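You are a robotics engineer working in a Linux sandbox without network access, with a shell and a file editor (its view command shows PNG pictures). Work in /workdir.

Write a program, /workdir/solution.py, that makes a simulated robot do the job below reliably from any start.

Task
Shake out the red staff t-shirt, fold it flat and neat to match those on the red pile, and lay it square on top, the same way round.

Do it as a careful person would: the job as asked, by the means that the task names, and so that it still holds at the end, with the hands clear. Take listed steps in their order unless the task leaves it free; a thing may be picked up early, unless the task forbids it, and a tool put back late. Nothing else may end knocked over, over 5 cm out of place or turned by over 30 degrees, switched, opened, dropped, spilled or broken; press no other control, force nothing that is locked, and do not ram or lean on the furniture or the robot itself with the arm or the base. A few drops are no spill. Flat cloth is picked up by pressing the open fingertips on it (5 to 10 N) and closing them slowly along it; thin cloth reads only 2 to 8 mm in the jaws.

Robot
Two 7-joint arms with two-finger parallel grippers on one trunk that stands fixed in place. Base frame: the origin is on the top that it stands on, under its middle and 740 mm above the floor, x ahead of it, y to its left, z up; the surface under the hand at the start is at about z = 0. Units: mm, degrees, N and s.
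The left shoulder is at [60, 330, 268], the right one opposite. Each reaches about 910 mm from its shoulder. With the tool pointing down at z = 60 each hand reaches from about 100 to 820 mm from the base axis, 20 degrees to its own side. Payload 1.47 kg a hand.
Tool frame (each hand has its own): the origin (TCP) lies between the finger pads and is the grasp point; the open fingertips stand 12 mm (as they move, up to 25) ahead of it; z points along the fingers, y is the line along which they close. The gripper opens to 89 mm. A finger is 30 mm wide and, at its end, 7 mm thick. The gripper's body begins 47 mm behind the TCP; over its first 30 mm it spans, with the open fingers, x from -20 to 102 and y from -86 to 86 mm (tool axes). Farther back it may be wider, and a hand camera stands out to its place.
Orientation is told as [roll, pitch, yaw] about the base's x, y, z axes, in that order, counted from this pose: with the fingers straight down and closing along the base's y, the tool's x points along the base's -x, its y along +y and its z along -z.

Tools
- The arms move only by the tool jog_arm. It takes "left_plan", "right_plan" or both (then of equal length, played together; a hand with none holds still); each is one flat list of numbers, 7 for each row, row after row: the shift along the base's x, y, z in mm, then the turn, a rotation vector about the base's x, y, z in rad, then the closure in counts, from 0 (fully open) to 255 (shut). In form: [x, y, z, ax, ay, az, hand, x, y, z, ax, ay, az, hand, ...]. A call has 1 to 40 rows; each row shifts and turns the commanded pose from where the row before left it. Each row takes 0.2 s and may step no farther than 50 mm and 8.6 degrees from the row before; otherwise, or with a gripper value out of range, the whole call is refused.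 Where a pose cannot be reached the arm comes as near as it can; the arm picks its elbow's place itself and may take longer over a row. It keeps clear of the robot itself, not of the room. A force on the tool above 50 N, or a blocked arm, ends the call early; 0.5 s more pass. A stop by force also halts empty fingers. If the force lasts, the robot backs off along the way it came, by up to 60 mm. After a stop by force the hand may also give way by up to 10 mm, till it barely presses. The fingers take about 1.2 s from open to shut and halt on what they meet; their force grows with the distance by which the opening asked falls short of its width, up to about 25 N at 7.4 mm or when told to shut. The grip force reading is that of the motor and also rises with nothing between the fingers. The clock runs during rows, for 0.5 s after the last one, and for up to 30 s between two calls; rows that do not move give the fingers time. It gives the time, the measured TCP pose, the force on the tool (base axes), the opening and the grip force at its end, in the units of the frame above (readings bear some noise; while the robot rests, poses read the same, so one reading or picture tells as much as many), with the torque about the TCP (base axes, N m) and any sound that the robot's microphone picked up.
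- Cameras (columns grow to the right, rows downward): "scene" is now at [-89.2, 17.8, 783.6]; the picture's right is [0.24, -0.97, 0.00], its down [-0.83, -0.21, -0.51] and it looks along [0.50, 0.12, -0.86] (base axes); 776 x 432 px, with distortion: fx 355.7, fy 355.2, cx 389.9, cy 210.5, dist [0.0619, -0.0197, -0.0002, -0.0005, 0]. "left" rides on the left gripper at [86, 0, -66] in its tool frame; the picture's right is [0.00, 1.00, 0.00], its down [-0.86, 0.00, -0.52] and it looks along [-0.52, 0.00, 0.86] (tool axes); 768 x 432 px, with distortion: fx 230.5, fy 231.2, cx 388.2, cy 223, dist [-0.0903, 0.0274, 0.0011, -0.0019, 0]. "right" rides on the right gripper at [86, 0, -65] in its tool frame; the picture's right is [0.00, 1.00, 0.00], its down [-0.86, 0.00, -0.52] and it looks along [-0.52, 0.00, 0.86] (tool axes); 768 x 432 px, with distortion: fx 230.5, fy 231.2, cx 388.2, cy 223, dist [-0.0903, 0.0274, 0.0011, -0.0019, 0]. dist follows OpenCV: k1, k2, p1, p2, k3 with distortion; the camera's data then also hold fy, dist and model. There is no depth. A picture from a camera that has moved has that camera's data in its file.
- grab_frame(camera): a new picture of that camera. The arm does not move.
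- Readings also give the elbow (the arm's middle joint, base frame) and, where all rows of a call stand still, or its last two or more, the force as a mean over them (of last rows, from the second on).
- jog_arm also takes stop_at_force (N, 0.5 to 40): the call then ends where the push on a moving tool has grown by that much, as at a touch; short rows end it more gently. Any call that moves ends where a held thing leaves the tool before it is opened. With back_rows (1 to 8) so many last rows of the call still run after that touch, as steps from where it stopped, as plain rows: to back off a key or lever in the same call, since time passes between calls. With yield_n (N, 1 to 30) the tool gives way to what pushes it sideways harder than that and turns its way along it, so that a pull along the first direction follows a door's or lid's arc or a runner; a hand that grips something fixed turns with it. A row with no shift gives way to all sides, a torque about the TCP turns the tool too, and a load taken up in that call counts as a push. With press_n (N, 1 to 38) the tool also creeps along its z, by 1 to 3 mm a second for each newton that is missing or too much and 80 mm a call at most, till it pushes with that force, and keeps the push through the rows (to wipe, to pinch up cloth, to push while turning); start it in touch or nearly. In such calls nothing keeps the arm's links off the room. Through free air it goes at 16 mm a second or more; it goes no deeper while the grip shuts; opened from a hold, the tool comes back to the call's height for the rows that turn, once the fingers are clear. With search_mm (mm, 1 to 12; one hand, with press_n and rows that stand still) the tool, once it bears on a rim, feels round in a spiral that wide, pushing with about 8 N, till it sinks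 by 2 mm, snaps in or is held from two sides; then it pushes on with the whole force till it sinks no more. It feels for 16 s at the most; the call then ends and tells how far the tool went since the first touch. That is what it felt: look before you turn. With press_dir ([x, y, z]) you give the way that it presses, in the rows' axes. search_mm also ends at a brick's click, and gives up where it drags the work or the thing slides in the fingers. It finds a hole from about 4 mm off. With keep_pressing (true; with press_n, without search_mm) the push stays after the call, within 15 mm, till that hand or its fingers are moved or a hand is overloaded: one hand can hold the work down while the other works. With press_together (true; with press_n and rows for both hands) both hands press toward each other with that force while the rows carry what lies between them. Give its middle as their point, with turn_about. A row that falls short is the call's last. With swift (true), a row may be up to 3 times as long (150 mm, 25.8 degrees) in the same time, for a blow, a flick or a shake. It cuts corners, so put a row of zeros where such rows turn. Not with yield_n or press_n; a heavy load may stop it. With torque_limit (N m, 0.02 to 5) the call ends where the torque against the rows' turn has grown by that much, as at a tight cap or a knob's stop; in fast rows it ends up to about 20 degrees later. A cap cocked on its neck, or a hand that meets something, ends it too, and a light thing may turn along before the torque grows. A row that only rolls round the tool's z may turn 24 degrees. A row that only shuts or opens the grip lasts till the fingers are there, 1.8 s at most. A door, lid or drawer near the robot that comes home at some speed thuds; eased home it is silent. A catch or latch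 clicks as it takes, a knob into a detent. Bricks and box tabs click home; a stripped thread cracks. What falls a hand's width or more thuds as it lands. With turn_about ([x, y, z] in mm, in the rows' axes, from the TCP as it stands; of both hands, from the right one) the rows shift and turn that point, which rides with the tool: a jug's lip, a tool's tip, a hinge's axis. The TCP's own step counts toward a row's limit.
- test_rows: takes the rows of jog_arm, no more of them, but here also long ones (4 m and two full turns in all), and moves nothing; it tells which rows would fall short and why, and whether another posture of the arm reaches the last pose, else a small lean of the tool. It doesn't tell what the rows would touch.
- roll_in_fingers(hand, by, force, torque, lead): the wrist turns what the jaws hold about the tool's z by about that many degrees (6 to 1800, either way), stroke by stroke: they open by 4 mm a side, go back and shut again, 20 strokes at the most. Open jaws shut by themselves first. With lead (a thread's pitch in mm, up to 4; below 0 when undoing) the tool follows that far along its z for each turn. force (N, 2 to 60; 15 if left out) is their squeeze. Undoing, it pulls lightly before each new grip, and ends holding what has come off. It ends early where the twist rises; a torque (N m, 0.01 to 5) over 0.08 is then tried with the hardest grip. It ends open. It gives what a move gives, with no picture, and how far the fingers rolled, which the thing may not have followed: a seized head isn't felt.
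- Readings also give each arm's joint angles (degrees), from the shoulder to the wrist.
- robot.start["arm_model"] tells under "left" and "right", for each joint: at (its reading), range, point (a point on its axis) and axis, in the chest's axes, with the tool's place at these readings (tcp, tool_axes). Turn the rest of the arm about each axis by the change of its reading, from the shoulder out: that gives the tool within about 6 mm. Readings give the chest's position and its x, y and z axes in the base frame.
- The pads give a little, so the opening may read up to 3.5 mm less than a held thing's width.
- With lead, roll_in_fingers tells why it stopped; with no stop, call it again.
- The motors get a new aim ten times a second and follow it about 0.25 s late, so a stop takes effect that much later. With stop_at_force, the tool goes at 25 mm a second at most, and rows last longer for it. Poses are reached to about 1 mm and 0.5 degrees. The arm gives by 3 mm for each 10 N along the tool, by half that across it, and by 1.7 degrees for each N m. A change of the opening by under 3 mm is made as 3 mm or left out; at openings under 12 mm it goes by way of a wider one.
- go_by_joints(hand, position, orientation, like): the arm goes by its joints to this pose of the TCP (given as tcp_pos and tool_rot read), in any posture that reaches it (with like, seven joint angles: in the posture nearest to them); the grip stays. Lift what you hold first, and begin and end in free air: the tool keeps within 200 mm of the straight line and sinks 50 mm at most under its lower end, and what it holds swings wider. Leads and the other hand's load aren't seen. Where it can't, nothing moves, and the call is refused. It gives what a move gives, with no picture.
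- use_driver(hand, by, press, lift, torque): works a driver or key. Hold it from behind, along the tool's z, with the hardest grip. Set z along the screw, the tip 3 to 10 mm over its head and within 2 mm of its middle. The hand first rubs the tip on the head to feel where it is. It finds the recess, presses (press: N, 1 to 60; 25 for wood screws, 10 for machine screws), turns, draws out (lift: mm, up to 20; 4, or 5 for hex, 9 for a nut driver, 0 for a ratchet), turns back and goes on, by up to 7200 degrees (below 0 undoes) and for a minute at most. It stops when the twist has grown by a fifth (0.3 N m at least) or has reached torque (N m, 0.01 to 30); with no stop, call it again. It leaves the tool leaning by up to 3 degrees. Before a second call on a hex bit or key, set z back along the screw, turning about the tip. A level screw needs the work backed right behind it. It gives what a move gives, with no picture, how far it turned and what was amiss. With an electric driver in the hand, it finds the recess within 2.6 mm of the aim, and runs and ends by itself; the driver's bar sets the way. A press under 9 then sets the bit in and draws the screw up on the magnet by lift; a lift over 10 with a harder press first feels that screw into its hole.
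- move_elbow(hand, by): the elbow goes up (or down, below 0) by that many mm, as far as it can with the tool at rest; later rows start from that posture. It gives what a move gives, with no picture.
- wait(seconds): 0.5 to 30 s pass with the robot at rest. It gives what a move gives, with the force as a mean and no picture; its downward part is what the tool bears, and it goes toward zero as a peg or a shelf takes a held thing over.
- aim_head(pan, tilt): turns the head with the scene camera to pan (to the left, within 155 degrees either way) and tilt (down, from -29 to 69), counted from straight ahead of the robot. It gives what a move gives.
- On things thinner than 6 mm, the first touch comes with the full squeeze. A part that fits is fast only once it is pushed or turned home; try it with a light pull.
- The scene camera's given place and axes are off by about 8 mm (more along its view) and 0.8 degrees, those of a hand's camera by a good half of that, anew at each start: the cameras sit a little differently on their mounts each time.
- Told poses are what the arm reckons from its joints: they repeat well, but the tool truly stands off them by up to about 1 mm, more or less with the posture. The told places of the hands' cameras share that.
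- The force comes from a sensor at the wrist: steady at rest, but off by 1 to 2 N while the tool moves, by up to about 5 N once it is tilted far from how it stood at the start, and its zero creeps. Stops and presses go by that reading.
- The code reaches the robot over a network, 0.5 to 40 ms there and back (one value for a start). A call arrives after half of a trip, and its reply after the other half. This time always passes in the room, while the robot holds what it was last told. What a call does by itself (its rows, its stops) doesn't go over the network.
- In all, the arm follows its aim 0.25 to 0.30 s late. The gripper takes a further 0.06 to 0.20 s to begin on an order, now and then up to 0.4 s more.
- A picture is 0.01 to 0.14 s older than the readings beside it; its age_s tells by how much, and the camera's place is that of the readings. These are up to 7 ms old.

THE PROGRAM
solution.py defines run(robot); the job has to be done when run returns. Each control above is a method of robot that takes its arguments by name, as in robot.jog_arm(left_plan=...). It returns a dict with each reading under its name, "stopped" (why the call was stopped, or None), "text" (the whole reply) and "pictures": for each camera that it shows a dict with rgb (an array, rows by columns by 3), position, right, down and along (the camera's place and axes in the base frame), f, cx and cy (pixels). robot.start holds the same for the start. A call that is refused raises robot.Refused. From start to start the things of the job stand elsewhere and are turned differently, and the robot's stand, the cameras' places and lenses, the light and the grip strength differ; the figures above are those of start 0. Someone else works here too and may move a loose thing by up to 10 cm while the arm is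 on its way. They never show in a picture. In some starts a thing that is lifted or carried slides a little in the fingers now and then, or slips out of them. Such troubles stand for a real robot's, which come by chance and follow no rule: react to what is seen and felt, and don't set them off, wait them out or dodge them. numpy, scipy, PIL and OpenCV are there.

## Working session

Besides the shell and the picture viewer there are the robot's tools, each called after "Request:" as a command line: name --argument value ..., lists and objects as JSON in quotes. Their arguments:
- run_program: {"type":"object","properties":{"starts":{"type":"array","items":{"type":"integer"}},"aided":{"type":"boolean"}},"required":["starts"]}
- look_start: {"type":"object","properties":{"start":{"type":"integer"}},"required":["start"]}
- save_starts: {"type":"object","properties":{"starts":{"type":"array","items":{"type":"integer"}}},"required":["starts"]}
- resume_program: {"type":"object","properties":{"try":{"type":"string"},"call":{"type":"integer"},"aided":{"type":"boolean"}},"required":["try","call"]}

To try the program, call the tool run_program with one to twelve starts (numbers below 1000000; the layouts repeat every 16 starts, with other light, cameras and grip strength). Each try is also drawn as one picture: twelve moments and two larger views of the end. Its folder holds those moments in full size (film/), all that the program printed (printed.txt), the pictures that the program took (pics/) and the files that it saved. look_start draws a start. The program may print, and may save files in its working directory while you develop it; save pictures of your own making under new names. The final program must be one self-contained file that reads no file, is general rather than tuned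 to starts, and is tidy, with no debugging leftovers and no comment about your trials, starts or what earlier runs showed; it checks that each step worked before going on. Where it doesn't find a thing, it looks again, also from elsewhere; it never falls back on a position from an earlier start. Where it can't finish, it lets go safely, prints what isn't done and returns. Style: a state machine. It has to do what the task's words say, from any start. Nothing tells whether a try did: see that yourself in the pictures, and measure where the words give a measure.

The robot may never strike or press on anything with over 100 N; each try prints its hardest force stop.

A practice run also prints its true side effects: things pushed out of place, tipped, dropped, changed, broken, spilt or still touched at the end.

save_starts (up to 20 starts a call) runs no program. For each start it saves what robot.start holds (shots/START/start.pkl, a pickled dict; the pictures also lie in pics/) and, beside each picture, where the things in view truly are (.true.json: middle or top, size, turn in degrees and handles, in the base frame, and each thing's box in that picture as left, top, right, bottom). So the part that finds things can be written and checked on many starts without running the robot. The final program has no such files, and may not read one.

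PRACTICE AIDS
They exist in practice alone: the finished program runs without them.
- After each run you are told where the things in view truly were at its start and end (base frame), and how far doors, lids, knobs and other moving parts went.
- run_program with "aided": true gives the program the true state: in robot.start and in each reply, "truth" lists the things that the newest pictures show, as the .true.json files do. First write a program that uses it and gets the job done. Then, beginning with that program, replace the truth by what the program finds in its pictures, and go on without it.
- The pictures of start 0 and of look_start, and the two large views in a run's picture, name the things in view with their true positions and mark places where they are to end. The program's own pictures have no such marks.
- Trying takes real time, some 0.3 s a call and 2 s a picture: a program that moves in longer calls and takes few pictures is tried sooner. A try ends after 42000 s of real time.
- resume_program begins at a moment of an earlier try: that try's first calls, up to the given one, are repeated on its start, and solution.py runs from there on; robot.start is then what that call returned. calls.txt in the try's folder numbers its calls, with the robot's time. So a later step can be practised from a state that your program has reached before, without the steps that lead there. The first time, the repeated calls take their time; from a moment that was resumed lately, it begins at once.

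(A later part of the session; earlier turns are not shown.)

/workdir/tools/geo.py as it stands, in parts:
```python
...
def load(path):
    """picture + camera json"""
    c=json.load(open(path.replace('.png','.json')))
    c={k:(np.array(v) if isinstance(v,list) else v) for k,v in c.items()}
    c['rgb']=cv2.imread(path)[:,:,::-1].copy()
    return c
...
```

View /workdir/viz/o.jpg

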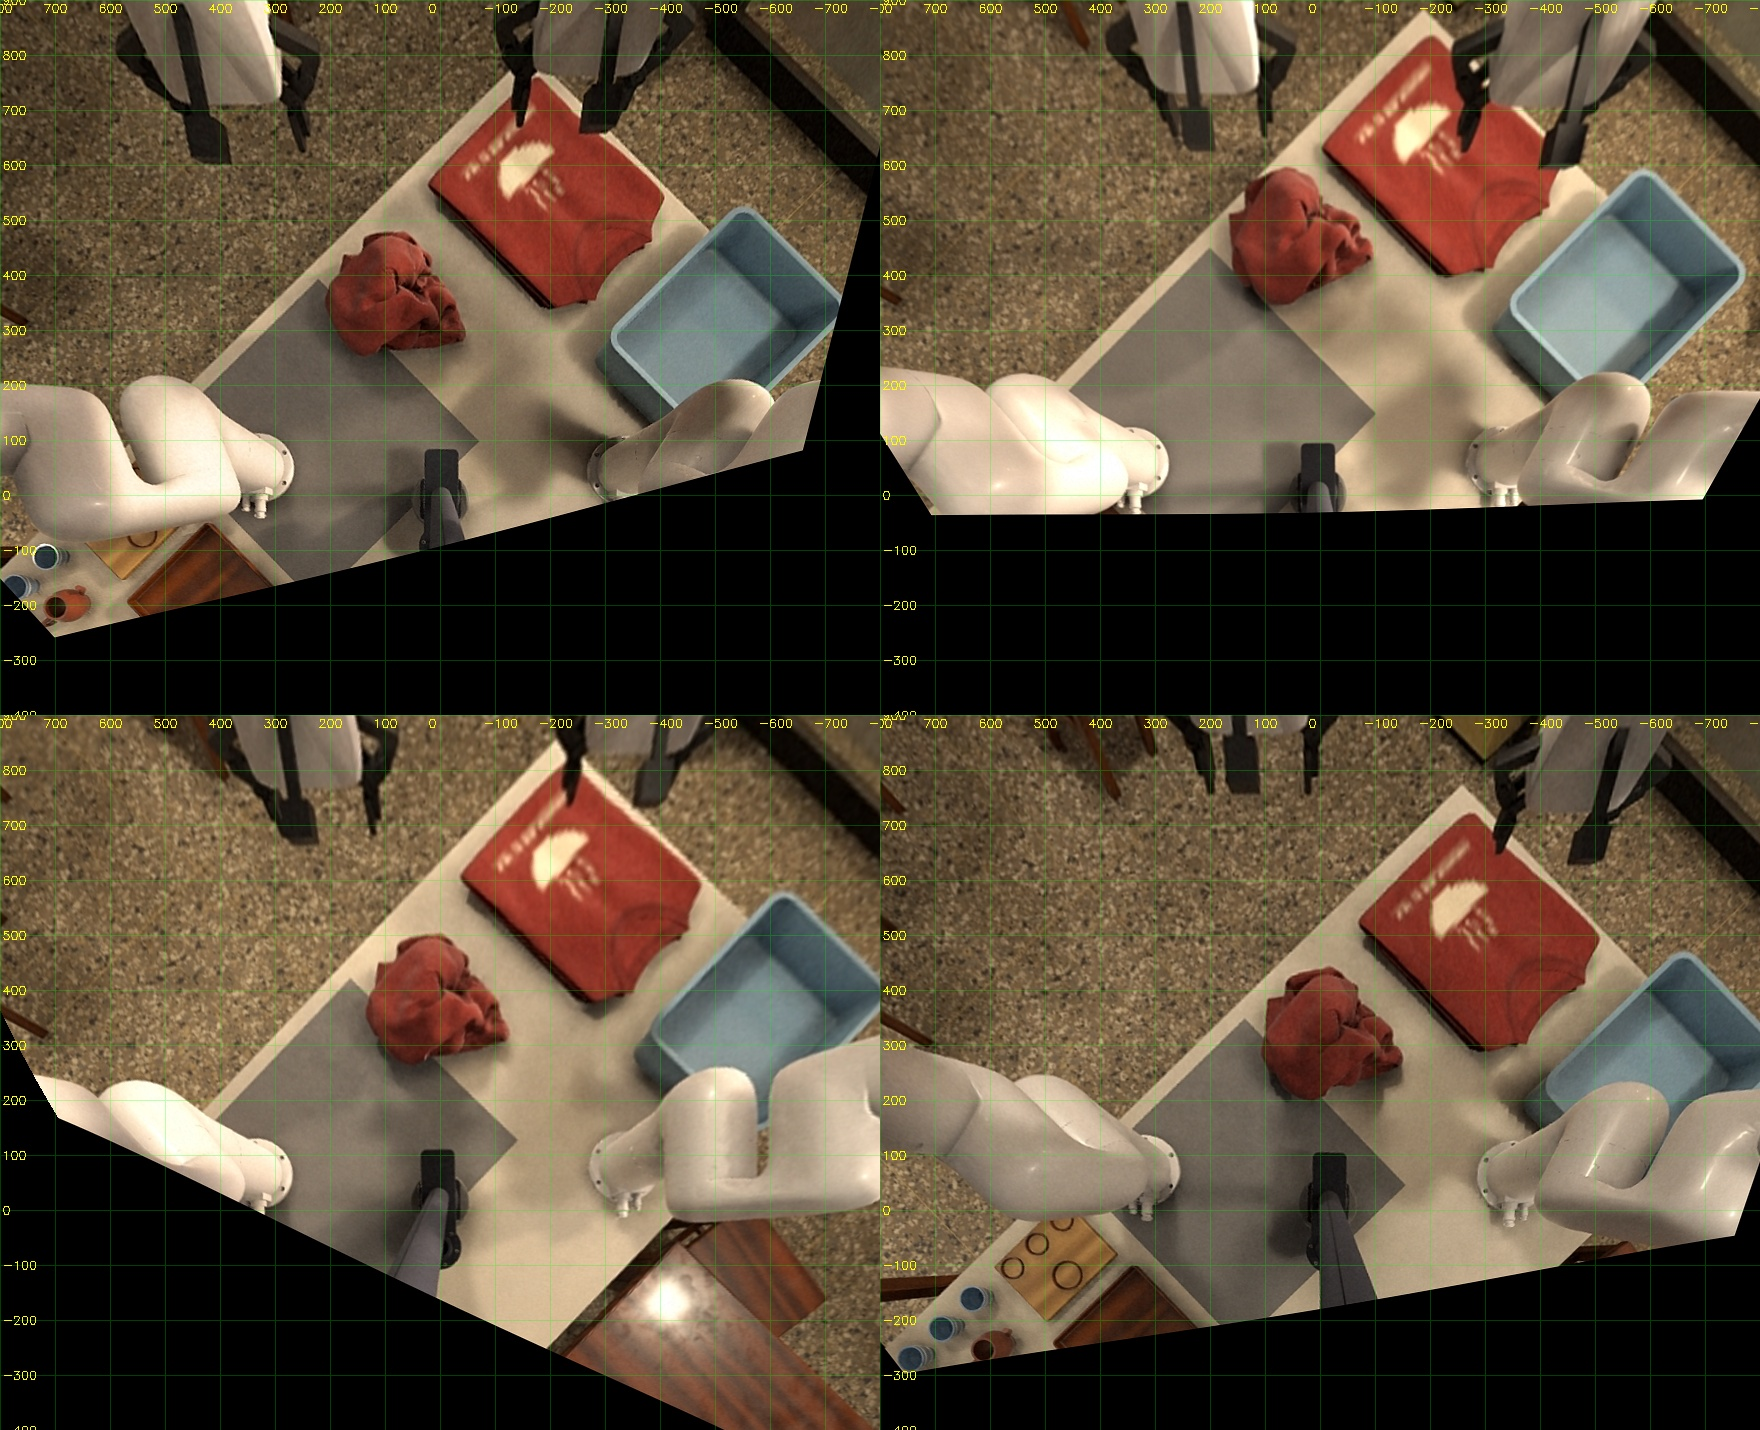

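```bash
cd /workdir; cat > tools/lib0.py <<'EOF'
import numpy as np, json, time
from scipy.spatial.transform import Rotation as Rot
R0=np.diag([-1.,1,-1])
def rpy2R(r): return Rot.from_euler('xyz',r,degrees=True).as_matrix()@R0
def R2rpy(R): return Rot.from_matrix(R@R0.T).as_euler('xyz',degrees=True)
class Bot:
    def __init__(s,robot):
        s.r=robot; s.last=robot.start; s.t0=time.time()
        s.grip={h:(0 if robot.start[h+'_width']>60 else 255) for h in('left','right')}
    def pos(s,h): return np.array(s.last[h+'_tcp_pos'],float)
    def R(s,h): return rpy2R(s.last[h+'_tool_rot'])
    def rep(s,tag=''):
        l=s.last
        print(f"[{tag}] t={l['time']} real={time.time()-s.t0:.0f} stop={l['stopped']}")
        for h in('left','right'):
            print('   ',h,l[h+'_tcp_pos'],l[h+'_tool_rot'],'F',l[h+'_force'],'w',l[h+'_width'],'gf',l[h+'_gripper_force'],'q',l[h+'_joint angles'])
    def truth(s,d=None):
        t=(d or s.last).get('truth')
        if not t: return None
        if isinstance(t,dict): t=t.get('things',t)
        for x in t:
            if x['name'].startswith('red'): return x
    def rows(s,h,wps,n):
        p,R=s.pos(h),s.R(h); g=s.grip[h]; out=[]
        for (q,r,c),k in zip(wps,n):
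            q=p if q is None else np.array(q,float)
            R2=R if r is None else (rpy2R(r) if np.ndim(r)==1 else r)
            c=g if c is None else c
            rv=Rot.from_matrix(R2@R.T).as_rotvec()
            for i in range(k):
                out.append(list((q-p)/k)+list(rv/k)+[int(round(g+(c-g)*(i+1)/k))])
            p,R,g=q,R2,c
        return out,g
    def counts(s,h,wps,step,turn):
        p,R=s.pos(h),s.R(h); n=[]
        for q,r,c in wps:
            q=p if q is None else np.array(q,float)
            R2=R if r is None else (rpy2R(r) if np.ndim(r)==1 else r)
            a=np.degrees(Rot.from_matrix(R2@R.T).magnitude())
            n.append(max(1,int(np.ceil(np.linalg.norm(q-p)/step)),int(np.ceil(a/turn)))); p,R=q,R2
        return n
    def move(s,left=None,right=None,step=45,turn=8,n=None,tag='',**kw):
        W={h:w for h,w in(('left',left),('right',right)) if w is not None}
        W={h:([w] if isinstance(w,tuple) else w) for h,w in W.items()}
        W={h:[tuple(x)+(None,)*(3-len(x)) for x in w] for h,w in W.items()}
        cn=np.max([s.counts(h,w,step,turn) for h,w in W.items()],0)
        if n is not None: cn=np.maximum(cn,n)
        RR={}
        for h,w in W.items(): RR[h],s.grip[h]=s.rows(h,w,cn)
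        N=int(sum(cn))
        for i in range(0,N,40):
            s.last=s.r.jog_arm(**{h+'_plan':[float(x) for row in RR[h][i:i+40] for x in row] for h in RR},**kw)
            if s.last['stopped']: break
        s.rep(tag)
        return s.last
    def pic(s,c):
        d=s.r.grab_frame(camera=c)
        t=s.truth(d)
        if t: print('  truth',json.dumps(t))
        return d['pictures'][c]
    def head(s,pan,tilt):
        s.last=s.r.aim_head(pan=pan,tilt=tilt); return s.last
EOF
cat > solution.py <<'EOF'
import sys,os
sys.path.insert(0,'/workdir/tools')
from lib0 import *
def run(robot):
    print(os.getcwd(), [a for a in dir(robot) if not a.startswith('_')])
    b=Bot(robot)
    print(robot.start.get('truth'))
    t=b.truth(); neck=np.array(t['neck']); c=np.array(t['centre'])
    r=b.move(left=([c[0]-20,c[1]+130,230],[0,0,-70]),right=([450,-230,260],[0,0,0]),tag='look')
    print(r['text']); print(r.keys(), r['pictures'].keys())
    b.pic('left'); b.pic('right')
    b.move(left=([neck[0],neck[1],200],[0,0,-45]),right=([300,-400,300],[0,0,0]),tag='above')
    b.pic('left')
    b.move(left=([neck[0],neck[1],neck[2]-10],),tag='down',step=30)
    b.move(left=(None,None,255),n=[7],tag='close')
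    b.move(left=([neck[0]+60,neck[1],450],),tag='lift')
    b.pic('scene')
    b.move(left=([560,250,620],),tag='lift2')
    r=b.head(15,30); print(r['text'], r['pictures'].keys())
    b.pic('scene')
    b.move(right=([380,-180,300],[0,-60,60]),tag='r')
    b.pic('right')
    b.rep('end')
EOF
```

```text
(no output)
```

Request:
run_program --starts '[0]' --aided true

```text
start 0: the program ran to its end; ended at 20 s after 14 calls; force stops 0; side effects: staff shirt is still touched; picture: runs/003_start0/film.png
truly, at the start (base frame, mm): red staff t-shirt middle [350.0, 86.0, 46.0], its own corners (two of the hem, then the upper outer ends) [[355.0, -21.0, 2.0], [357.0, 16.0, 1.0], [428.0, 18.0, 30.0], [416.0, 12.0, 4.0]], the middle of its top edge [344.0, 148.0, 80.0], 12% lying open; folded staff t-shirt middle [538.0, -194.0, 29.0], turned 136.0 degrees; folded staff t-shirt middle [537.0, -201.0, 9.0], turned 134.0 degrees
truly, at the end (base frame, mm): red staff t-shirt middle [497.0, 185.0, 349.0], its own corners (two of the hem, then the upper outer ends) [[474.0, 107.0, 5.0], [548.0, 197.0, 101.0], [601.0, 215.0, 373.0], [576.0, 147.0, 353.0]], the middle of its top edge [470.0, 214.0, 514.0], 8% lying open; folded staff t-shirt middle [538.0, -194.0, 29.0], turned 136.0 degrees; folded staff t-shirt middle [537.0, -201.0, 9.0], turned 134.0 degrees; laundry basket middle [286.0, -463.0, 45.0], turned 135.0 degrees
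], "top_z": 465.0, "own_corners": [[356.0, -12.0, 6.0], [477.0, 160.0, 18.0], [523.0, 168.0, 290.0], [497.0, 97.0, 267.0]], "lies_open": 0.11, "neck": [390.0, 163.0, 428.0]}
[lift2] t=15.4 real=209 stop=None
    left [482.8, 199.5, 535.4] [0.1, -0.1, -44.7] F [-0.4, -0.4, -1.4] w 11.2 gf 24.3 q [167.6, -50.1, -41.4, 42.8, -88.9, 149.4, -175.1]
    right [299.5, -399.3, 300.2] [0.0, 0.0, -0.1] F [0.1, 0.0, 0.0] w 88.8 gf 0.0 q [36.8, -59.0, -31.9, 140.8, -26.9, 93.4, -162.6]
time: 16.8
left_tcp_pos: [482.8, 199.6, 535.4]
left_tool_rot: [0.1, -0.1, -44.7]
left_force: [-0.4, -0.2, -1.1]
left_moment: [0.06, -0.06, -0.02]
left_width: 11.2
left_gripper_force: 24.1
left_joint angles: [167.6, -50.2, -41.3, 42.8, -88.8, 149.4, -175.1]
left_elbow: [263.0, 338.9, 486.0]
right_tcp_pos: [299.6, -399.2, 300.3]
right_tool_rot: [0.0, 0.0, -0.1]
right_force: [0.1, -0.1, -0.1]
right_moment: [0.01, 0.01, 0.0]
right_width: 88.8
right_gripper_force: 0.1
right_joint angles: [36.8, -58.9, -31.9, 140.8, -26.9, 93.4, -162.6]
right_elbow: [-106.0, -488.9, 457.1]
chest position: [0.1, 0.1, 268.1]
chest axes: [[1.0, 0.0, 0.0], [0.0, 1.0, 0.0], [0.0, 0.0, 1.0]]
head pan, tilt: [15.0, 30.1] dict_keys([])
  truth {"name": "red staff t-shirt", "centre": [498.0, 185.0, 349.0], "corners": [[413.0, 267.0, 465.0], [394.0, 216.0, 458.0], [544.0, 91.0, 351.0], [598.0, 224.0, 381.0]], "top_z": 551.0, "own_corners": [[474.0, 107.0, 5.0], [548.0, 198.0, 101.0], [602.0, 214.0, 373.0], [576.0, 146.0, 353.0]], "lies_open": 0.08, "neck": [470.0, 214.0, 514.0]}
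[r] t=19.5 real=280 stop=None
    left [482.9, 199.6, 535.3] [0.1, -0.1, -44.7] F [-0.6, 0.1, -1.2] w 11.2 gf 24.3 q [167.6, -50.2, -41.4, 42.8, -88.9, 149.4, -175.1]
    right [376.9, -189.0, 301.3] [3.0, -57.3, 54.9] F [2.0, -0.7, 0.2] w 88.8 gf 0.0 q [79.3, -115.7, -61.6, 162.9, -73.1, 65.4, -175.3]
  truth {"name": "red staff t-shirt", "centre": [497.0, 185.0, 349.0], "corners": [[413.0, 268.0, 465.0], [394.0, 216.0, 458.0], [544.0, 91.0, 350.0], [598.0, 225.0, 381.0]], "top_z": 551.0, "own_corners": [[474.0, 107.0, 5.0], [548.0, 197.0, 101.0], [601.0, 215.0, 373.0], [576.0, 147.0, 353.0]], "lies_open": 0.08, "neck": [470.0, 214.0, 514.0]}
[end] t=19.5 real=281 stop=None
    left [482.9, 199.6, 535.3] [0.1, -0.1, -44.7] F [-0.6, 0.1, -1.2] w 11.2 gf 24.3 q [167.6, -50.2, -41.4, 42.8, -88.9, 149.4, -175.1]
    right [376.9, -189.0, 301.3] [3.0, -57.3, 54.9] F [2.0, -0.7, 0.2] w 88.8 gf 0.0 q [79.3, -115.7, -61.6, 162.9, -73.1, 65.4, -175.3]
```

```bash
cd /workdir; ls runs/003_start0 runs/003_start0/*/; cat runs/003_start0/calls.txt; grep -v "^left_\|^right_\|^chest" runs/003_start0/printed.txt | cut -c1-420 | head -50
```

```text
runs/003_start0:
calls.txt
film
film.png
pics
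printed.txt
solution.py

runs/003_start0/film/:
00_0s.png
01_0s.png
02_6s.png
03_6s.png
04_11s.png
05_11s.png
06_13s.png
07_13s.png
08_17s.png
09_17s.png
10_20s.png
11_20s.png

runs/003_start0/pics/:
000_left.json
000_left.png
000_right.json
000_right.png
000_scene.json
000_scene.png
002_left.json
002_left.png
003_right.json
003_right.png
005_left.json
005_left.png
011_scene.json
011_scene.png
014_scene.json
014_scene.png
016_right.json
016_right.png
1 2.4 s jog_arm
2 2.4 s grab_frame
3 2.4 s grab_frame
4 4.1 s jog_arm
5 4.2 s grab_frame
6 5.7 s jog_arm
7 10.9 s jog_arm
8 13.4 s jog_arm
9 13.4 s grab_frame
10 15.4 s jog_arm
11 16.8 s aim_head
12 16.8 s grab_frame
13 19.5 s jog_arm
14 19.6 s grab_frame
/workdir/runs/003_start0 ['Refused', 'start']
[{'name': 'red staff t-shirt', 'centre': [350.0, 86.0, 46.0], 'corners': [[235.0, 126.0, 72.0], [300.0, -44.0, 15.0], [470.0, 57.0, 5.0], [434.0, 180.0, 10.0]], 'top_z': 142.0, 'own_corners': [[355.0, -21.0, 2.0], [357.0, 16.0, 1.0], [428.0, 18.0, 30.0], [416.0, 12.0, 4.0]], 'lies_open': 0.12, 'neck': [344.0, 148.0, 80.0]}, {'name': 'folded staff t-shirt', 'centre': [538.0, -194.0, 29.0], 'size': [286.0, 372.0, 20.0]
[look] t=2.4 real=2 stop=None
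    left [329.9, 216.3, 229.4] [-0.1, -0.1, -70.3] F [-0.5, 0.2, -0.3] w 88.8 gf 0.0 q [103.6, -77.0, -51.9, 142.9, -51.1, 100.4, -175.5]
    right [449.8, -230.0, 260.0] [0.0, 0.0, -0.1] F [-0.2, 0.0, -0.1] w 88.8 gf 0.0 q [51.2, -16.9, -33.2, 126.0, -9.8, 68.6, -157.1]
time: 2.4
left joints allow a turn about the tool's z of: [20.0, -360.0]
right joints allow a turn about the tool's z of: [340.0, -20.0]
head pan, tilt: [14.1, 59.2]
dict_keys(['stopped', 'text', 'time', 'left_tcp_pos', 'left_tool_rot', 'left_force', 'left_moment', 'left_width', 'left_gripper_force', 'left_joint angles', 'left_elbow', 'right_tcp_pos', 'right_tool_rot', 'right_force', 'right_moment', 'right_width', 'right_gripper_force', 'right_joint angles', 'right_elbow', "left joints allow a turn about the tool's z of", "right joints allow a turn about the tool's z of", 'chest 
  truth {"name": "red staff t-shirt", "centre": [350.0, 86.0, 46.0], "corners": [[235.0, 126.0, 72.0], [300.0, -44.0, 15.0], [470.0, 57.0, 5.0], [434.0, 180.0, 10.0]], "top_z": 142.0, "own_corners": [[355.0, -21.0, 2.0], [357.0, 16.0, 1.0], [428.0, 18.0, 30.0], [416.0, 12.0, 4.0]], "lies_open": 0.12, "neck": [344.0, 148.0, 80.0]}
  truth {"name": "red staff t-shirt", "centre": [350.0, 86.0, 46.0], "corners": [[235.0, 126.0, 72.0], [300.0, -44.0, 15.0], [470.0, 57.0, 5.0], [434.0, 180.0, 10.0]], "top_z": 142.0, "own_corners": [[355.0, -21.0, 2.0], [357.0, 16.0, 1.0], [428.0, 18.0, 30.0], [416.0, 12.0, 4.0]], "lies_open": 0.12, "neck": [344.0, 148.0, 80.0]}
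[above] t=4.1 real=5 stop=None
    left [344.8, 148.1, 201.1] [0.2, 0.2, -44.9] F [-0.6, 0.2, 0.0] w 88.8 gf 0.0 q [114.8, -67.9, -61.2, 139.5, -54.3, 90.5, -144.7]
    right [299.7, -399.9, 299.9] [0.2, -0.3, -0.1] F [-0.1, 0.0, 0.0] w 88.8 gf 0.0 q [36.7, -59.2, -31.9, 140.9, -27.0, 93.3, -162.7]
  truth {"name": "red staff t-shirt", "centre": [350.0, 86.0, 46.0], "corners": [[235.0, 126.0, 72.0], [300.0, -44.0, 15.0], [470.0, 57.0, 5.0], [434.0, 180.0, 10.0]], "top_z": 142.0, "own_corners": [[355.0, -21.0, 2.0], [357.0, 16.0, 1.0], [428.0, 18.0, 30.0], [416.0, 12.0, 4.0]], "lies_open": 0.12, "neck": [344.0, 148.0, 80.0]}
[down] t=5.7 real=21 stop=None
    left [343.2, 148.0, 69.9] [0.1, 0.2, -45.1] F [-0.6, 0.4, 0.9] w 88.8 gf 0.1 q [116.2, -69.5, -82.8, 148.6, -73.0, 76.5, -141.0]
    right [299.6, -399.2, 300.3] [0.0, 0.0, -0.1] F [0.1, -0.2, 0.0] w 88.8 gf 0.1 q [36.8, -59.0, -31.9, 140.8, -26.9, 93.4, -162.6]
[close] t=10.9 real=124 stop=None
    left [343.3, 148.2, 69.8] [0.0, -0.1, -44.8] F [-0.9, -0.2, 0.2] w 11.5 gf 24.8 q [115.9, -69.4, -82.8, 148.8, -73.1, 76.1, -140.9]
    right [299.6, -399.2, 300.3] [0.0, 0.0, -0.1] F [0.0, -0.2, 0.0] w 88.8 gf 0.0 q [36.8, -58.9, -31.9, 140.8, -26.9, 93.4, -162.6]
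[lift] t=13.4 real=171 stop=None
    left [403.4, 147.9, 449.5] [0.2, 0.2, -44.8] F [-0.2, 0.0, -1.6] w 11.2 gf 24.2 q [128.3, -46.1, -53.1, 89.7, -39.9, 116.1, -159.3]
    right [299.6, -399.3, 300.2] [0.0, 0.0, -0.1] F [0.0, -0.2, -0.1] w 88.8 gf 0.0 q [36.8, -58.9, -31.9, 140.8, -26.9, 93.4, -162.6]
  truth {"name": "red staff t-shirt", "centre": [413.0, 129.0, 268.0], "corners": [[333.0, 216.0, 380.0], [325.0, 17.0, 13.0], [458.0, 38.0, 265.0], [521.0, 178.0, 299.0]], "top_z": 465.0, "own_corners": [[356.0, -12.0, 6.0], [477.0, 160.0, 18.0], [523.0, 168.0, 290.0], [497.0, 97.0, 267.0]], "lies_open": 0.11, "neck": [390.0, 163.0, 428.0]}
[lift2] t=15.4 real=209 stop=None
    left [482.8, 199.5, 535.4] [0.1, -0.1, -44.7] F [-0.4, -0.4, -1.4] w 11.2 gf 24.3 q [167.6, -50.1, -41.4, 42.8, -88.9, 149.4, -175.1]
    right [299.5, -399.3, 300.2] [0.0, 0.0, -0.1] F [0.1, 0.0, 0.0] w 88.8 gf 0.0 q [36.8, -59.0, -31.9, 140.8, -26.9, 93.4, -162.6]
time: 16.8
head pan, tilt: [15.0, 30.1] dict_keys([])
  truth {"name": "red staff t-shirt", "centre": [498.0, 185.0, 349.0], "corners": [[413.0, 267.0, 465.0], [394.0, 216.0, 458.0], [544.0, 91.0, 351.0], [598.0, 224.0, 381.0]], "top_z": 551.0, "own_corners": [[474.0, 107.0, 5.0], [548.0, 198.0, 101.0], [602.0, 214.0, 373.0], [576.0, 146.0, 353.0]], "lies_open": 0.08, "neck": [470.0, 214.0, 514.0]}
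[r] t=19.5 real=280 stop=None
    left [482.9, 199.6, 535.3] [0.1, -0.1, -44.7] F [-0.6, 0.1, -1.2] w 11.2 gf 24.3 q [167.6, -50.2, -41.4, 42.8, -88.9, 149.4, -175.1]
    right [376.9, -189.0, 301.3] [3.0, -57.3, 54.9] F [2.0, -0.7, 0.2] w 88.8 gf 0.0 q [79.3, -115.7, -61.6, 162.9, -73.1, 65.4, -175.3]
  truth {"name": "red staff t-shirt", "centre": [497.0, 185.0, 349.0], "corners": [[413.0, 268.0, 465.0], [394.0, 216.0, 458.0], [544.0, 91.0, 350.0], [598.0, 225.0, 381.0]], "top_z": 551.0, "own_corners": [[474.0, 107.0, 5.0], [548.0, 197.0, 101.0], [601.0, 215.0, 373.0], [576.0, 147.0, 353.0]], "lies_open": 0.08, "neck": [470.0, 214.0, 514.0]}
[end] t=19.5 real=281 stop=None
    left [482.9, 199.6, 535.3] [0.1, -0.1, -44.7] F [-0.6, 0.1, -1.2] w 11.2 gf 24.3 q [167.6, -50.2, -41.4, 42.8, -88.9, 149.4, -175.1]
    right [376.9, -189.0, 301.3] [3.0, -57.3, 54.9] F [2.0, -0.7, 0.2] w 88.8 gf 0.0 q [79.3, -115.7, -61.6, 162.9, -73.1, 65.4, -175.3]
```

View /workdir/runs/003_start0/film.png

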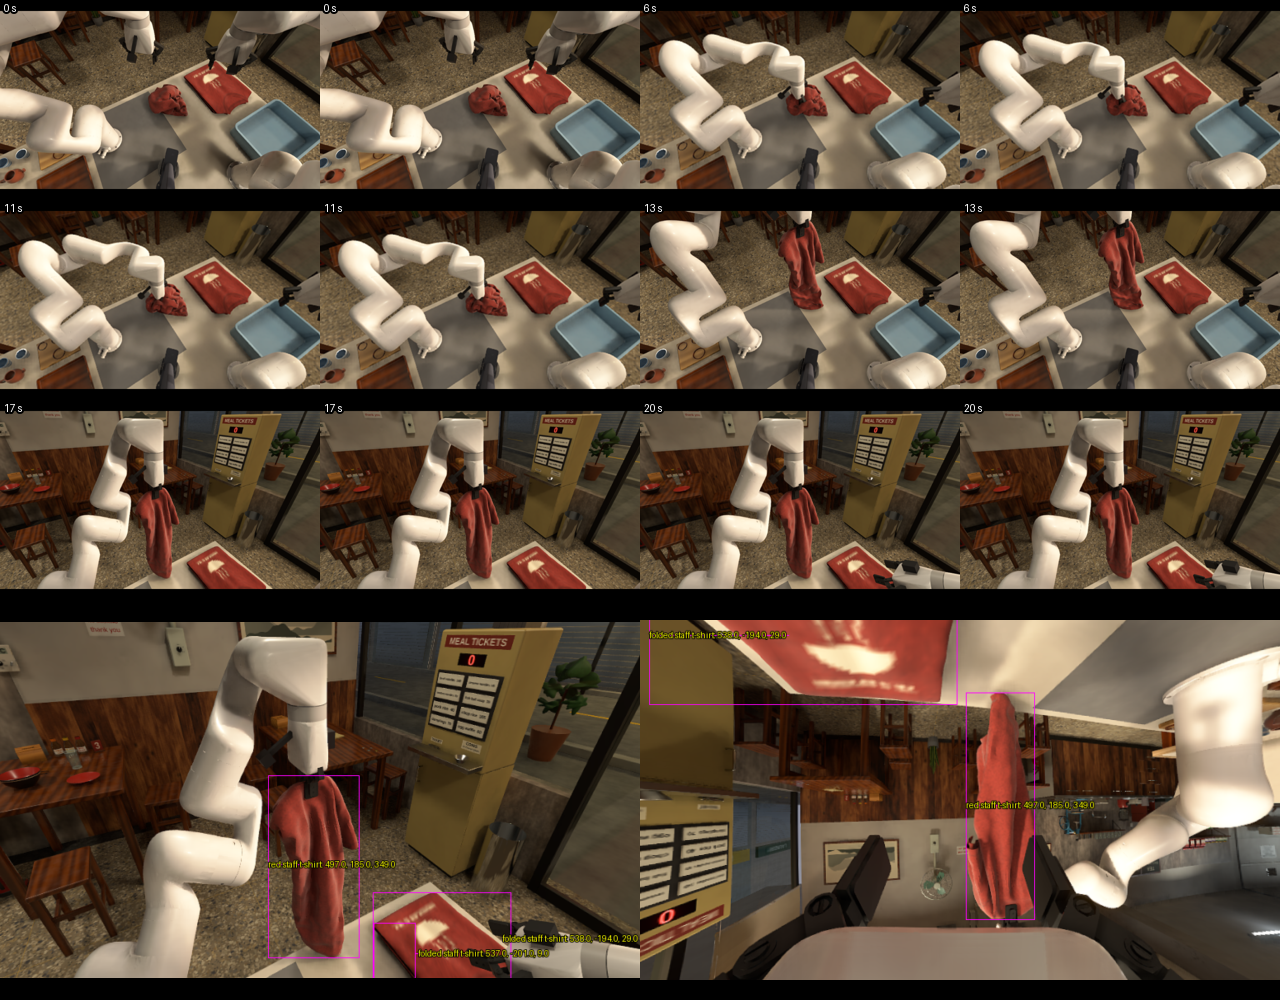

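```bash
cd /workdir; python3 -c "
import cv2,numpy as np
d='runs/003_start0/pics/'
def L(n,x0,y0,x1,y1,s): 
    im=cv2.imread(d+n)[y0:y1,x0:x1]; return cv2.resize(im,None,fx=s,fy=s,interpolation=cv2.INTER_CUBIC)
a=cv2.imread(d+'002_left.png');b=cv2.imread(d+'003_right.png');c=cv2.imread(d+'005_left.png');e=cv2.imread(d+'011_scene.png')[:,:768]
cv2.imwrite('viz/a.jpg',np.vstack([np.hstack([a,b]),np.hstack([c,e])]),[1,92])
cv2.imwrite('viz/b.jpg',np.hstack([L('014_scene.png',290,160,490,420,3),L('016_right.png',350,95,550,355,3)[::-1,::-1]]),[1,92])
"
```

```text
(no output)
```

View /workdir/viz/a.jpg

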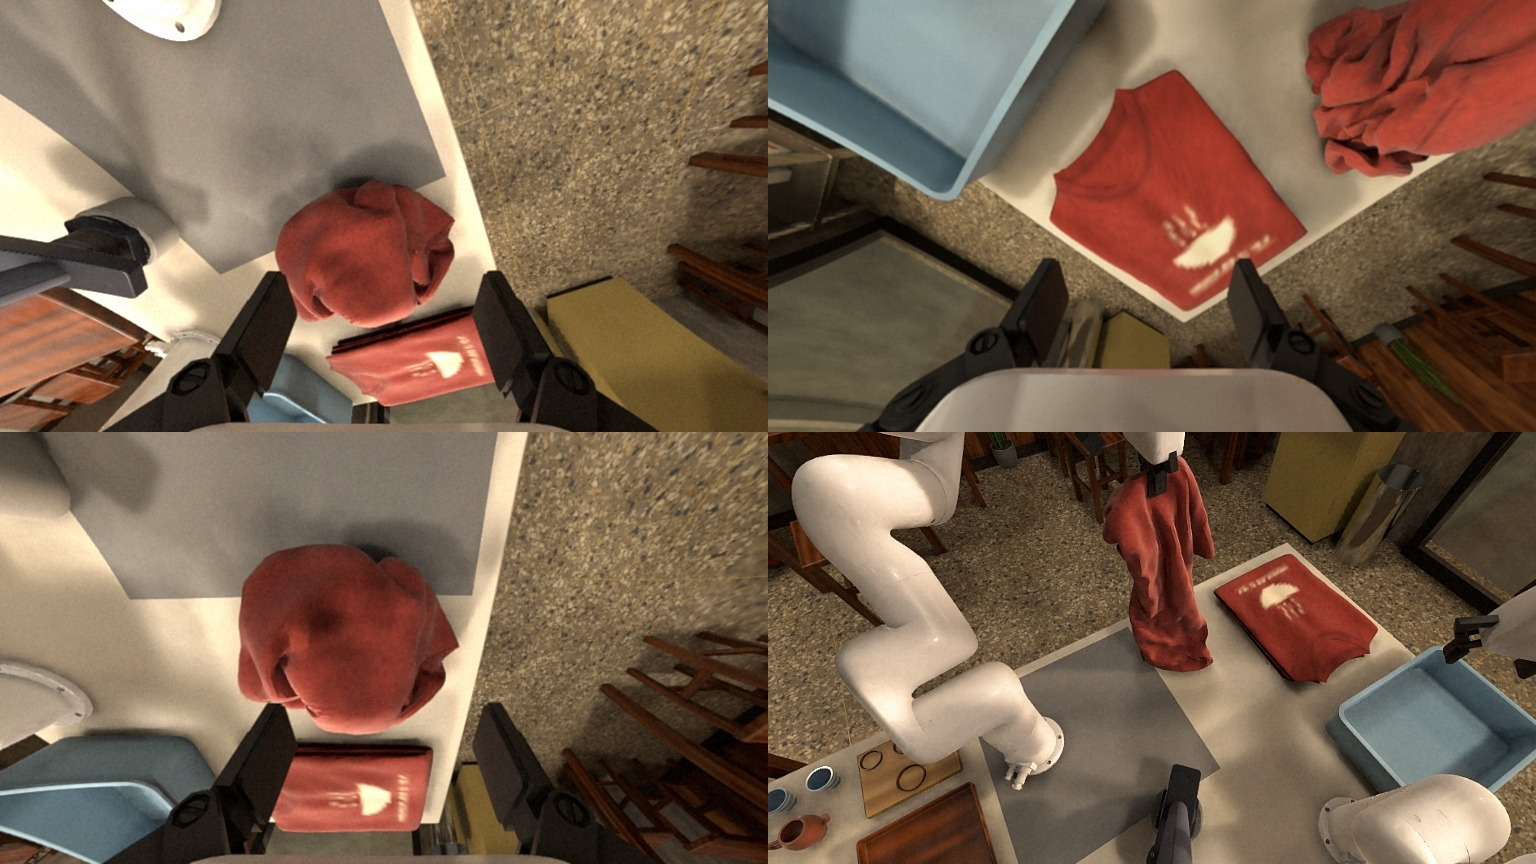

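View /workdir/viz/b.jpg

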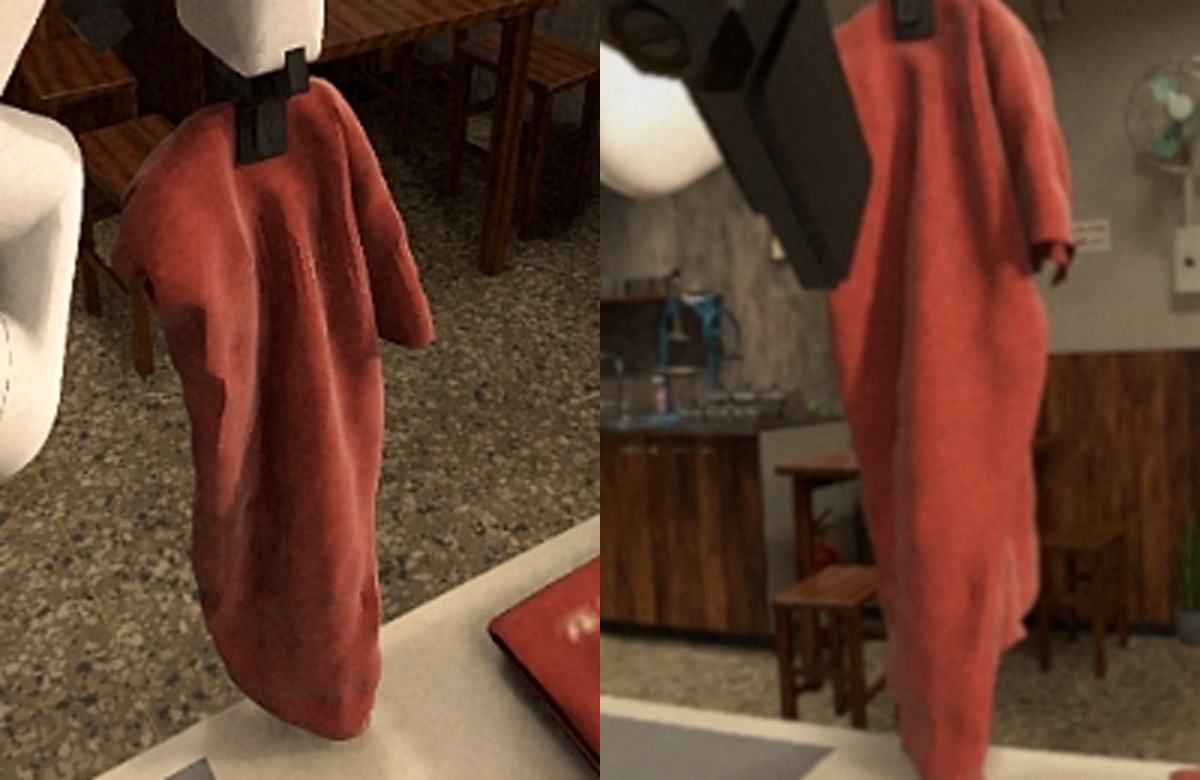

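```bash
cd /workdir; cat > tools/kin.py <<'EOF'
import numpy as np, pickle
from scipy.spatial.transform import Rotation as Rot
from scipy.optimize import least_squares
R0=np.diag([-1.,1,-1])
def rpy2R(r): return Rot.from_euler('xyz',r,degrees=True).as_matrix()@R0
def R2rpy(R): return Rot.from_matrix(R@R0.T).as_euler('xyz',degrees=True)
def frame(z,x=None,y=None):
    z=np.array(z,float); z/=np.linalg.norm(z)
    if x is not None:
        x=np.array(x,float); x=x-z*(x@z); x/=np.linalg.norm(x); y=np.cross(z,x)
    else:
        y=np.array(y,float); y=y-z*(y@z); y/=np.linalg.norm(y); x=np.cross(y,z)
    return np.stack([x,y,z],1)
def rod(a,t):
    K=np.array([[0,-a[2],a[1]],[a[2],0,-a[0]],[-a[1],a[0],0]])
    return np.eye(3)+np.sin(t)*K+(1-np.cos(t))*K@K
class Arm:
    def __init__(s,start,h):
        m=start['arm_model'][h]; c=np.array(start['chest position'])
        s.q0=np.radians(m['at']); s.lim=np.radians(m['range']); s.P=np.array(m['point'])+c
        s.A=np.array(m['axis']); s.A/=np.linalg.norm(s.A,axis=1,keepdims=True)
        s.tcp=np.array(m['tcp'])+c; s.R=np.array(m['tool_axes']).T
    def fk(s,q):
        R=np.eye(3); t=np.zeros(3); P=[];A=[]
        for i in range(7):
            P.append(R@s.P[i]+t); A.append(R@s.A[i])
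            Q=rod(s.A[i],q[i]-s.q0[i]); t=t+R@(s.P[i]-Q@s.P[i]); R=R@Q
        return R@s.tcp+t,R@s.R,np.array(P),np.array(A)
    def step(s,q,p,R,it=30):
        q=q.copy()
        for _ in range(it):
            t,Q,P,A=s.fk(q)
            e=np.r_[(p-t)/300,Rot.from_matrix(R@Q.T).as_rotvec()]
            if np.linalg.norm(e)<1e-3: break
            J=np.vstack([np.cross(A,t-P).T/300,A.T])
            n=np.linalg.norm(e)
            if n>0.3: e*=0.3/n
            free=np.ones(7)
            for _ in range(3):
                Jf=J*free
                d=Jf.T@np.linalg.solve(Jf@Jf.T+2e-3*np.eye(6),e)
                bad=((q+d<s.lim[:,0])|(q+d>s.lim[:,1]))&(free>0)
                if not bad.any(): break
                free[bad]=0
            q=np.clip(q+d,s.lim[:,0],s.lim[:,1])
        t,Q,P,A=s.fk(q)
        return q,np.linalg.norm(p-t),np.degrees(Rot.from_matrix(R@Q.T).magnitude())
    def track(s,q,p,R):
        t,Q,_,_=s.fk(q); p=np.array(p,float); rv=Rot.from_matrix(R@Q.T).as_rotvec()
        n=int(max(np.linalg.norm(p-t)/40,np.linalg.norm(rv)/0.14))+1; worst=(0,0)
        for i in range(1,n+1):
            q,a,b=s.step(q,t+(p-t)*i/n,Rot.from_rotvec(rv*i/n).as_matrix()@Q)
            worst=(max(worst[0],a),max(worst[1],b))
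        return q,worst
def arms(i=0):
    d=pickle.load(open(f'/workdir/shots/{i}/start.pkl','rb'))
    return {h:Arm(d,h) for h in('left','right')}
EOF
python3 -c "
import sys; sys.path.insert(0,'tools')
from kin import *
np.set_printoptions(precision=1,suppress=True,linewidth=150)
A=arms(); a=A['left']
t,R,P,ax=a.fk(np.radians([167.6,-50.1,-41.4,42.8,-88.9,149.4,-175.1])); print(t,R2rpy(R))
for h in A:
    t,R,P,ax=A[h].fk(np.zeros(7)); print(h,t,R2rpy(R));print(P);print(ax)
# max height for tilt of tool, pointing inward(-y), or forward(+x)
for name,d in(('in',(0,-1)),('fw',(1,0)),('diag',(.707,-.707))):
  for xy in((300,150),(350,260),(450,150),(450,0),(550,150)):
    out=[]
    for tilt in (0,30,45,60,90,110):
        s,c=np.sin(np.radians(tilt)),np.cos(np.radians(tilt))
        R=frame([d[0]*s,d[1]*s,-c],x=[-d[0]*c,-d[1]*c,-s] if name=='fw' else [-d[0]*c,-d[1]*c,-s])
        R=R@np.diag([-1,-1,1]) if name!='fw' else R
        q=a.q0.copy()
        q,w=a.track(q,[*xy,400],rpy2R([0,0,80]) if name!='fw' else rpy2R([0,0,0]))
        q,w=a.track(q,[*xy,400],R); z=400
        while z<1200:
            q2,w=a.track(q,[*xy,z+20],R)
            if w[0]>2 or w[1]>1: break
            q=q2; z+=20
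        out.append(z)
    print(name,xy,out)
"
```

```text
[482.8 199.8 535.9] [  0.2  -0.1 -44.6]
left [ -40.7  330.1 1150.4] [-180.    0.    0.]
[[  60.1  330.1  268.1]
 [  60.1  330.1  268.1]
 [  60.1  330.1  561.2]
 [ 112.6  330.1  561.1]
 [  35.2  330.1  903.6]
 [  35.2  330.1  903.6]
 [ -40.8  330.1 1000.6]]
[[ 0.  0. -1.]
 [ 0.  1.  0.]
 [-0.  0. -1.]
 [-0.  1. -0.]
 [-0. -0. -1.]
 [-0.  1. -0.]
 [-0.  0. -1.]]
right [ -41.1 -329.9 1150.5] [180.   0.  -0.]
[[  60.1 -329.9  268.1]
 [  60.1 -329.9  268.1]
 [  60.1 -329.9  561.1]
 [ 112.5 -329.9  561.1]
 [  35.  -329.9  903.7]
 [  35.  -329.9  903.7]
 [ -41.  -329.9 1000.7]]
[[ 0.  0.  1.]
 [ 0.  1.  0.]
 [-0.  0.  1.]
 [ 0.  1. -0.]
 [-0. -0.  1.]
 [ 0.  1.  0.]
 [ 0.  0.  1.]]
in (300, 150) [620, 700, 740, 800, 940, 1020]
in (350, 260) [620, 680, 720, 760, 900, 980]
in (450, 150) [560, 620, 680, 740, 860, 960]
in (450, 0) [500, 600, 660, 740, 860, 940]
in (550, 150) [480, 560, 600, 660, 800, 880]
fw (300, 150) [620, 720, 760, 820, 960, 1040]
fw (350, 260) [620, 720, 780, 840, 840, 920]
fw (450, 150) [560, 680, 740, 820, 940, 1020]
fw (450, 0) [500, 620, 680, 760, 880, 960]
fw (550, 150) [480, 640, 720, 780, 920, 980]
diag (300, 150) [620, 720, 780, 840, 980, 920]
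diag (350, 260) [620, 720, 780, 840, 960, 1040]
diag (450, 150) [560, 680, 740, 820, 960, 1020]
diag (450, 0) [500, 640, 720, 800, 920, 880]
diag (550, 150) [480, 640, 700, 780, 740, 960]
```

```bash
cd /workdir; cat >> tools/lib0.py <<'EOF'
def frame(z,x=None,y=None):
    z=np.array(z,float); z/=np.linalg.norm(z)
    if x is not None:
        x=np.array(x,float); x=x-z*(x@z); x/=np.linalg.norm(x); y=np.cross(z,x)
    else:
        y=np.array(y,float); y=y-z*(y@z); y/=np.linalg.norm(y); x=np.cross(y,z)
    return np.stack([x,y,z],1)
def aim(az,tilt,spin=0):
    """tool leaning by tilt toward azimuth az; spin 0: camera behind/below, 180: camera ahead/above"""
    return (Rot.from_euler('z',az,degrees=True)*Rot.from_euler('y',-tilt,degrees=True)*Rot.from_euler('z',spin,degrees=True)).as_matrix()@R0
def which(robot):
    import pickle
    for i in range(16):
        d=pickle.load(open(f'/workdir/shots/{i}/start.pkl','rb'))
        if np.linalg.norm(np.subtract(d['left_tcp_pos'],robot.start['left_tcp_pos']))<2 and np.linalg.norm(np.subtract(d['right_tcp_pos'],robot.start['right_tcp_pos']))<2: return i
EOF
cat > solution.py <<'EOF'
import sys,os
sys.path.insert(0,'/workdir/tools')
from lib0 import *
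def run(robot):
    b=Bot(robot)
    r=robot.test_rows(left_plan=[100,0,500,0,0,0,0]); print(r)
    r=robot.test_rows(left_plan=[0,0,0,0,0,-2.0,0],right_plan=[0,0,0,0,0,0.1,0]); print(r)
    b.move(left=([400,100,800],aim(-45,75)),right=([300,-200,250],aim(50,70)),tag='a')
    b.pic('scene')
    b.move(right=([330,20,180],aim(50,90)),tag='b')
    b.move(right=([400,100,180],aim(50,90)),tag='b')
    b.pic('scene')
    b.move(left=([350,400,600],aim(-60,70)),right=([400,-50,900],aim(50,90)),tag='c')
    b.move(left=([330,100,400],aim(-70,90)),tag='d')
    b.move(left=([330,230,850],aim(-70,90)),right=([330,-230,850],aim(70,90)),tag='d')
    b.head(0,10); b.pic('scene')
    b.move(left=(None,None,255),tag='close')
    b.move(left=[([330,230,750],None,None),([330,230,850],None,None)]*2,step=100,swift=True,tag='shake')
    b.move(left=[([330,230,750],None,0),([330,230,850],None,None)],tag='open on move')
    t=b.last['time']
    b.last=robot.go_by_joints(hand='right',position=[450,-250,300],orientation=[0,0,135]); b.rep('gbj')
    b.head(0,60); b.pic('scene')
    # pile tests
    b.move(right=([538,-194,80],),tag='above pile')
    b.move(right=([538,-194,30],),stop_at_force=4,tag='touch pile'); print(b.last['text'])
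    b.move(right=(None,None,None),n=[3],press_n=7,tag='press')
    p=b.pos('right')
    b.move(right=(p+[-20,20,0],),n=[5],press_n=5,tag='drag'); b.pic('scene'); print(b.last.get('truth'))
    b.move(right=(None,None,255),tag='close'); 
    b.move(right=(p+[0,0,100],),tag='lift'); 
    d=robot.grab_frame(camera='scene'); print(d['truth'])
    b.move(right=([250,-50,40],None,0),tag='table')
    b.move(right=([250,-50,0],),stop_at_force=4,tag='touch'); 
    b.move(right=(None,None,255),press_n=7,tag='press close'); print(b.last['text'])
    b.move(right=([250,-50,40],),tag='up')
    b.move(right=([250,-50,0],),stop_at_force=4,tag='touch closed'); 
EOF
```

```text
(no output)
```

Request:
run_program --starts '[0]' --aided true

```text
start 0: the program ran to its end; ended at 50 s after 31 calls; force stops 0; side effects: staff shirt is still touched; picture: runs/004_start0/film.png
truly, at the start (base frame, mm): red staff t-shirt middle [350.0, 86.0, 46.0], its own corners (two of the hem, then the upper outer ends) [[355.0, -21.0, 2.0], [357.0, 16.0, 1.0], [428.0, 18.0, 30.0], [416.0, 12.0, 4.0]], the middle of its top edge [344.0, 148.0, 80.0], 12% lying open; folded staff t-shirt middle [538.0, -194.0, 29.0], turned 136.0 degrees; folded staff t-shirt middle [537.0, -201.0, 9.0], turned 134.0 degrees
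truly, at the end (base frame, mm): red staff t-shirt middle [340.0, 81.0, 43.0], its own corners (two of the hem, then the upper outer ends) [[331.0, -41.0, 7.0], [356.0, 14.0, 2.0], [427.0, 15.0, 30.0], [416.0, 8.0, 4.0]], the middle of its top edge [333.0, 148.0, 71.0], 14% lying open; folded staff t-shirt middle [529.0, -182.0, 29.0], turned 136.0 degrees; folded staff t-shirt middle [528.0, -190.0, 9.0], turned 134.0 degrees; laundry basket middle [286.0, -463.0, 45.0], turned 135.0 degrees
[24.4, -89.6, -94.1] F [-0.4, 0.6, 0.3] w 88.8 gf 0.0 q [153.3, -67.5, 5.1, 82.0, -84.3, 93.8, -165.3]
    right [249.8, -49.7, 40.4] [-0.1, 0.2, 135.2] F [0.2, -0.1, -0.1] w 88.8 gf 0.0 q [11.6, -2.3, 45.1, 156.0, 3.3, 25.6, 98.5]
[touch] t=45.8 real=88 stop=stopped in row 1 (right hand): the force on the tool changed by as much as was asked; the commanded pose now lies on the row's line, as far along as the tool got
    left [327.2, 229.6, 850.1] [25.1, -89.6, -94.8] F [-0.4, 0.6, 0.6] w 88.8 gf 0.1 q [153.3, -67.5, 5.0, 82.0, -84.3, 93.7, -165.3]
    right [250.8, -49.3, 17.8] [-0.3, 0.1, 135.2] F [-0.2, -0.4, 2.3] w 88.8 gf 0.1 q [11.0, 4.6, 42.9, 156.0, -9.4, 20.5, 107.5]
[press close] t=47.7 real=113 stop=None
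    left [327.1, 229.6, 850.1] [25.1, -89.6, -94.8] F [-0.6, 0.5, 0.3] w 88.8 gf 0.0 q [153.3, -67.5, 5.0, 82.0, -84.3, 93.7, -165.3]
    right [252.4, -47.4, 28.5] [-0.7, -0.1, 135.2] F [1.5, 1.7, 7.7] w 2.5 gf 25.2 q [10.6, 1.6, 44.6, 156.0, -3.1, 22.2, 102.8]
time: 47.7
left_tcp_pos: [327.1, 229.6, 850.1]
left_tool_rot: [25.1, -89.6, -94.8]
left_force: [-0.6, 0.5, 0.3]
left_moment: [0.06, 0.0, 0.07]
left_width: 88.8
left_gripper_force: 0.0
left_joint angles: [153.3, -67.5, 5.0, 82.0, -84.3, 93.7, -165.3]
left_elbow: [282.2, 447.2, 427.9]
right_tcp_pos: [252.4, -47.4, 28.5]
right_tool_rot: [-0.7, -0.1, 135.2]
right_force: [1.5, 1.7, 7.7]
right_moment: [0.12, 0.0, -0.01]
right_width: 2.5
right_gripper_force: 25.2
right_joint angles: [10.6, 1.6, 44.6, 156.0, -3.1, 22.2, 102.8]
right_elbow: [97.9, -284.8, 560.1]
right joints allow a turn about the tool's z of: [70.0, -320.0]
chest position: [0.1, 0.1, 268.1]
chest axes: [[1.0, 0.0, 0.0001], [0.0, 1.0, 0.0], [-0.0001, 0.0, 1.0]]
head pan, tilt: [0.0, 60.0]
[up] t=48.4 real=124 stop=None
    left [327.2, 229.7, 850.0] [24.9, -89.6, -94.6] F [-0.5, 0.7, 0.5] w 88.8 gf 0.1 q [153.3, -67.5, 5.0, 82.0, -84.3, 93.7, -165.3]
    right [248.3, -52.5, 37.0] [-0.1, -0.1, 135.1] F [0.2, 0.3, 0.1] w 2.5 gf 25.1 q [11.1, -2.1, 45.4, 156.7, 3.9, 24.6, 97.9]
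[touch closed] t=49.7 real=140 stop=stopped in row 1 (right hand): the force on the tool changed by as much as was asked; the commanded pose now lies on the row's line, as far along as the tool got
    left [327.1, 229.6, 850.1] [25.2, -89.6, -95.0] F [-0.6, 0.7, 0.2] w 88.8 gf 0.0 q [153.3, -67.5, 5.0, 82.0, -84.3, 93.7, -165.3]
    right [249.2, -51.3, 29.7] [-0.2, -0.2, 135.0] F [0.5, 0.7, 2.2] w 2.5 gf 24.5 q [10.3, 0.5, 45.3, 156.6, -0.6, 22.9, 101.1]
```

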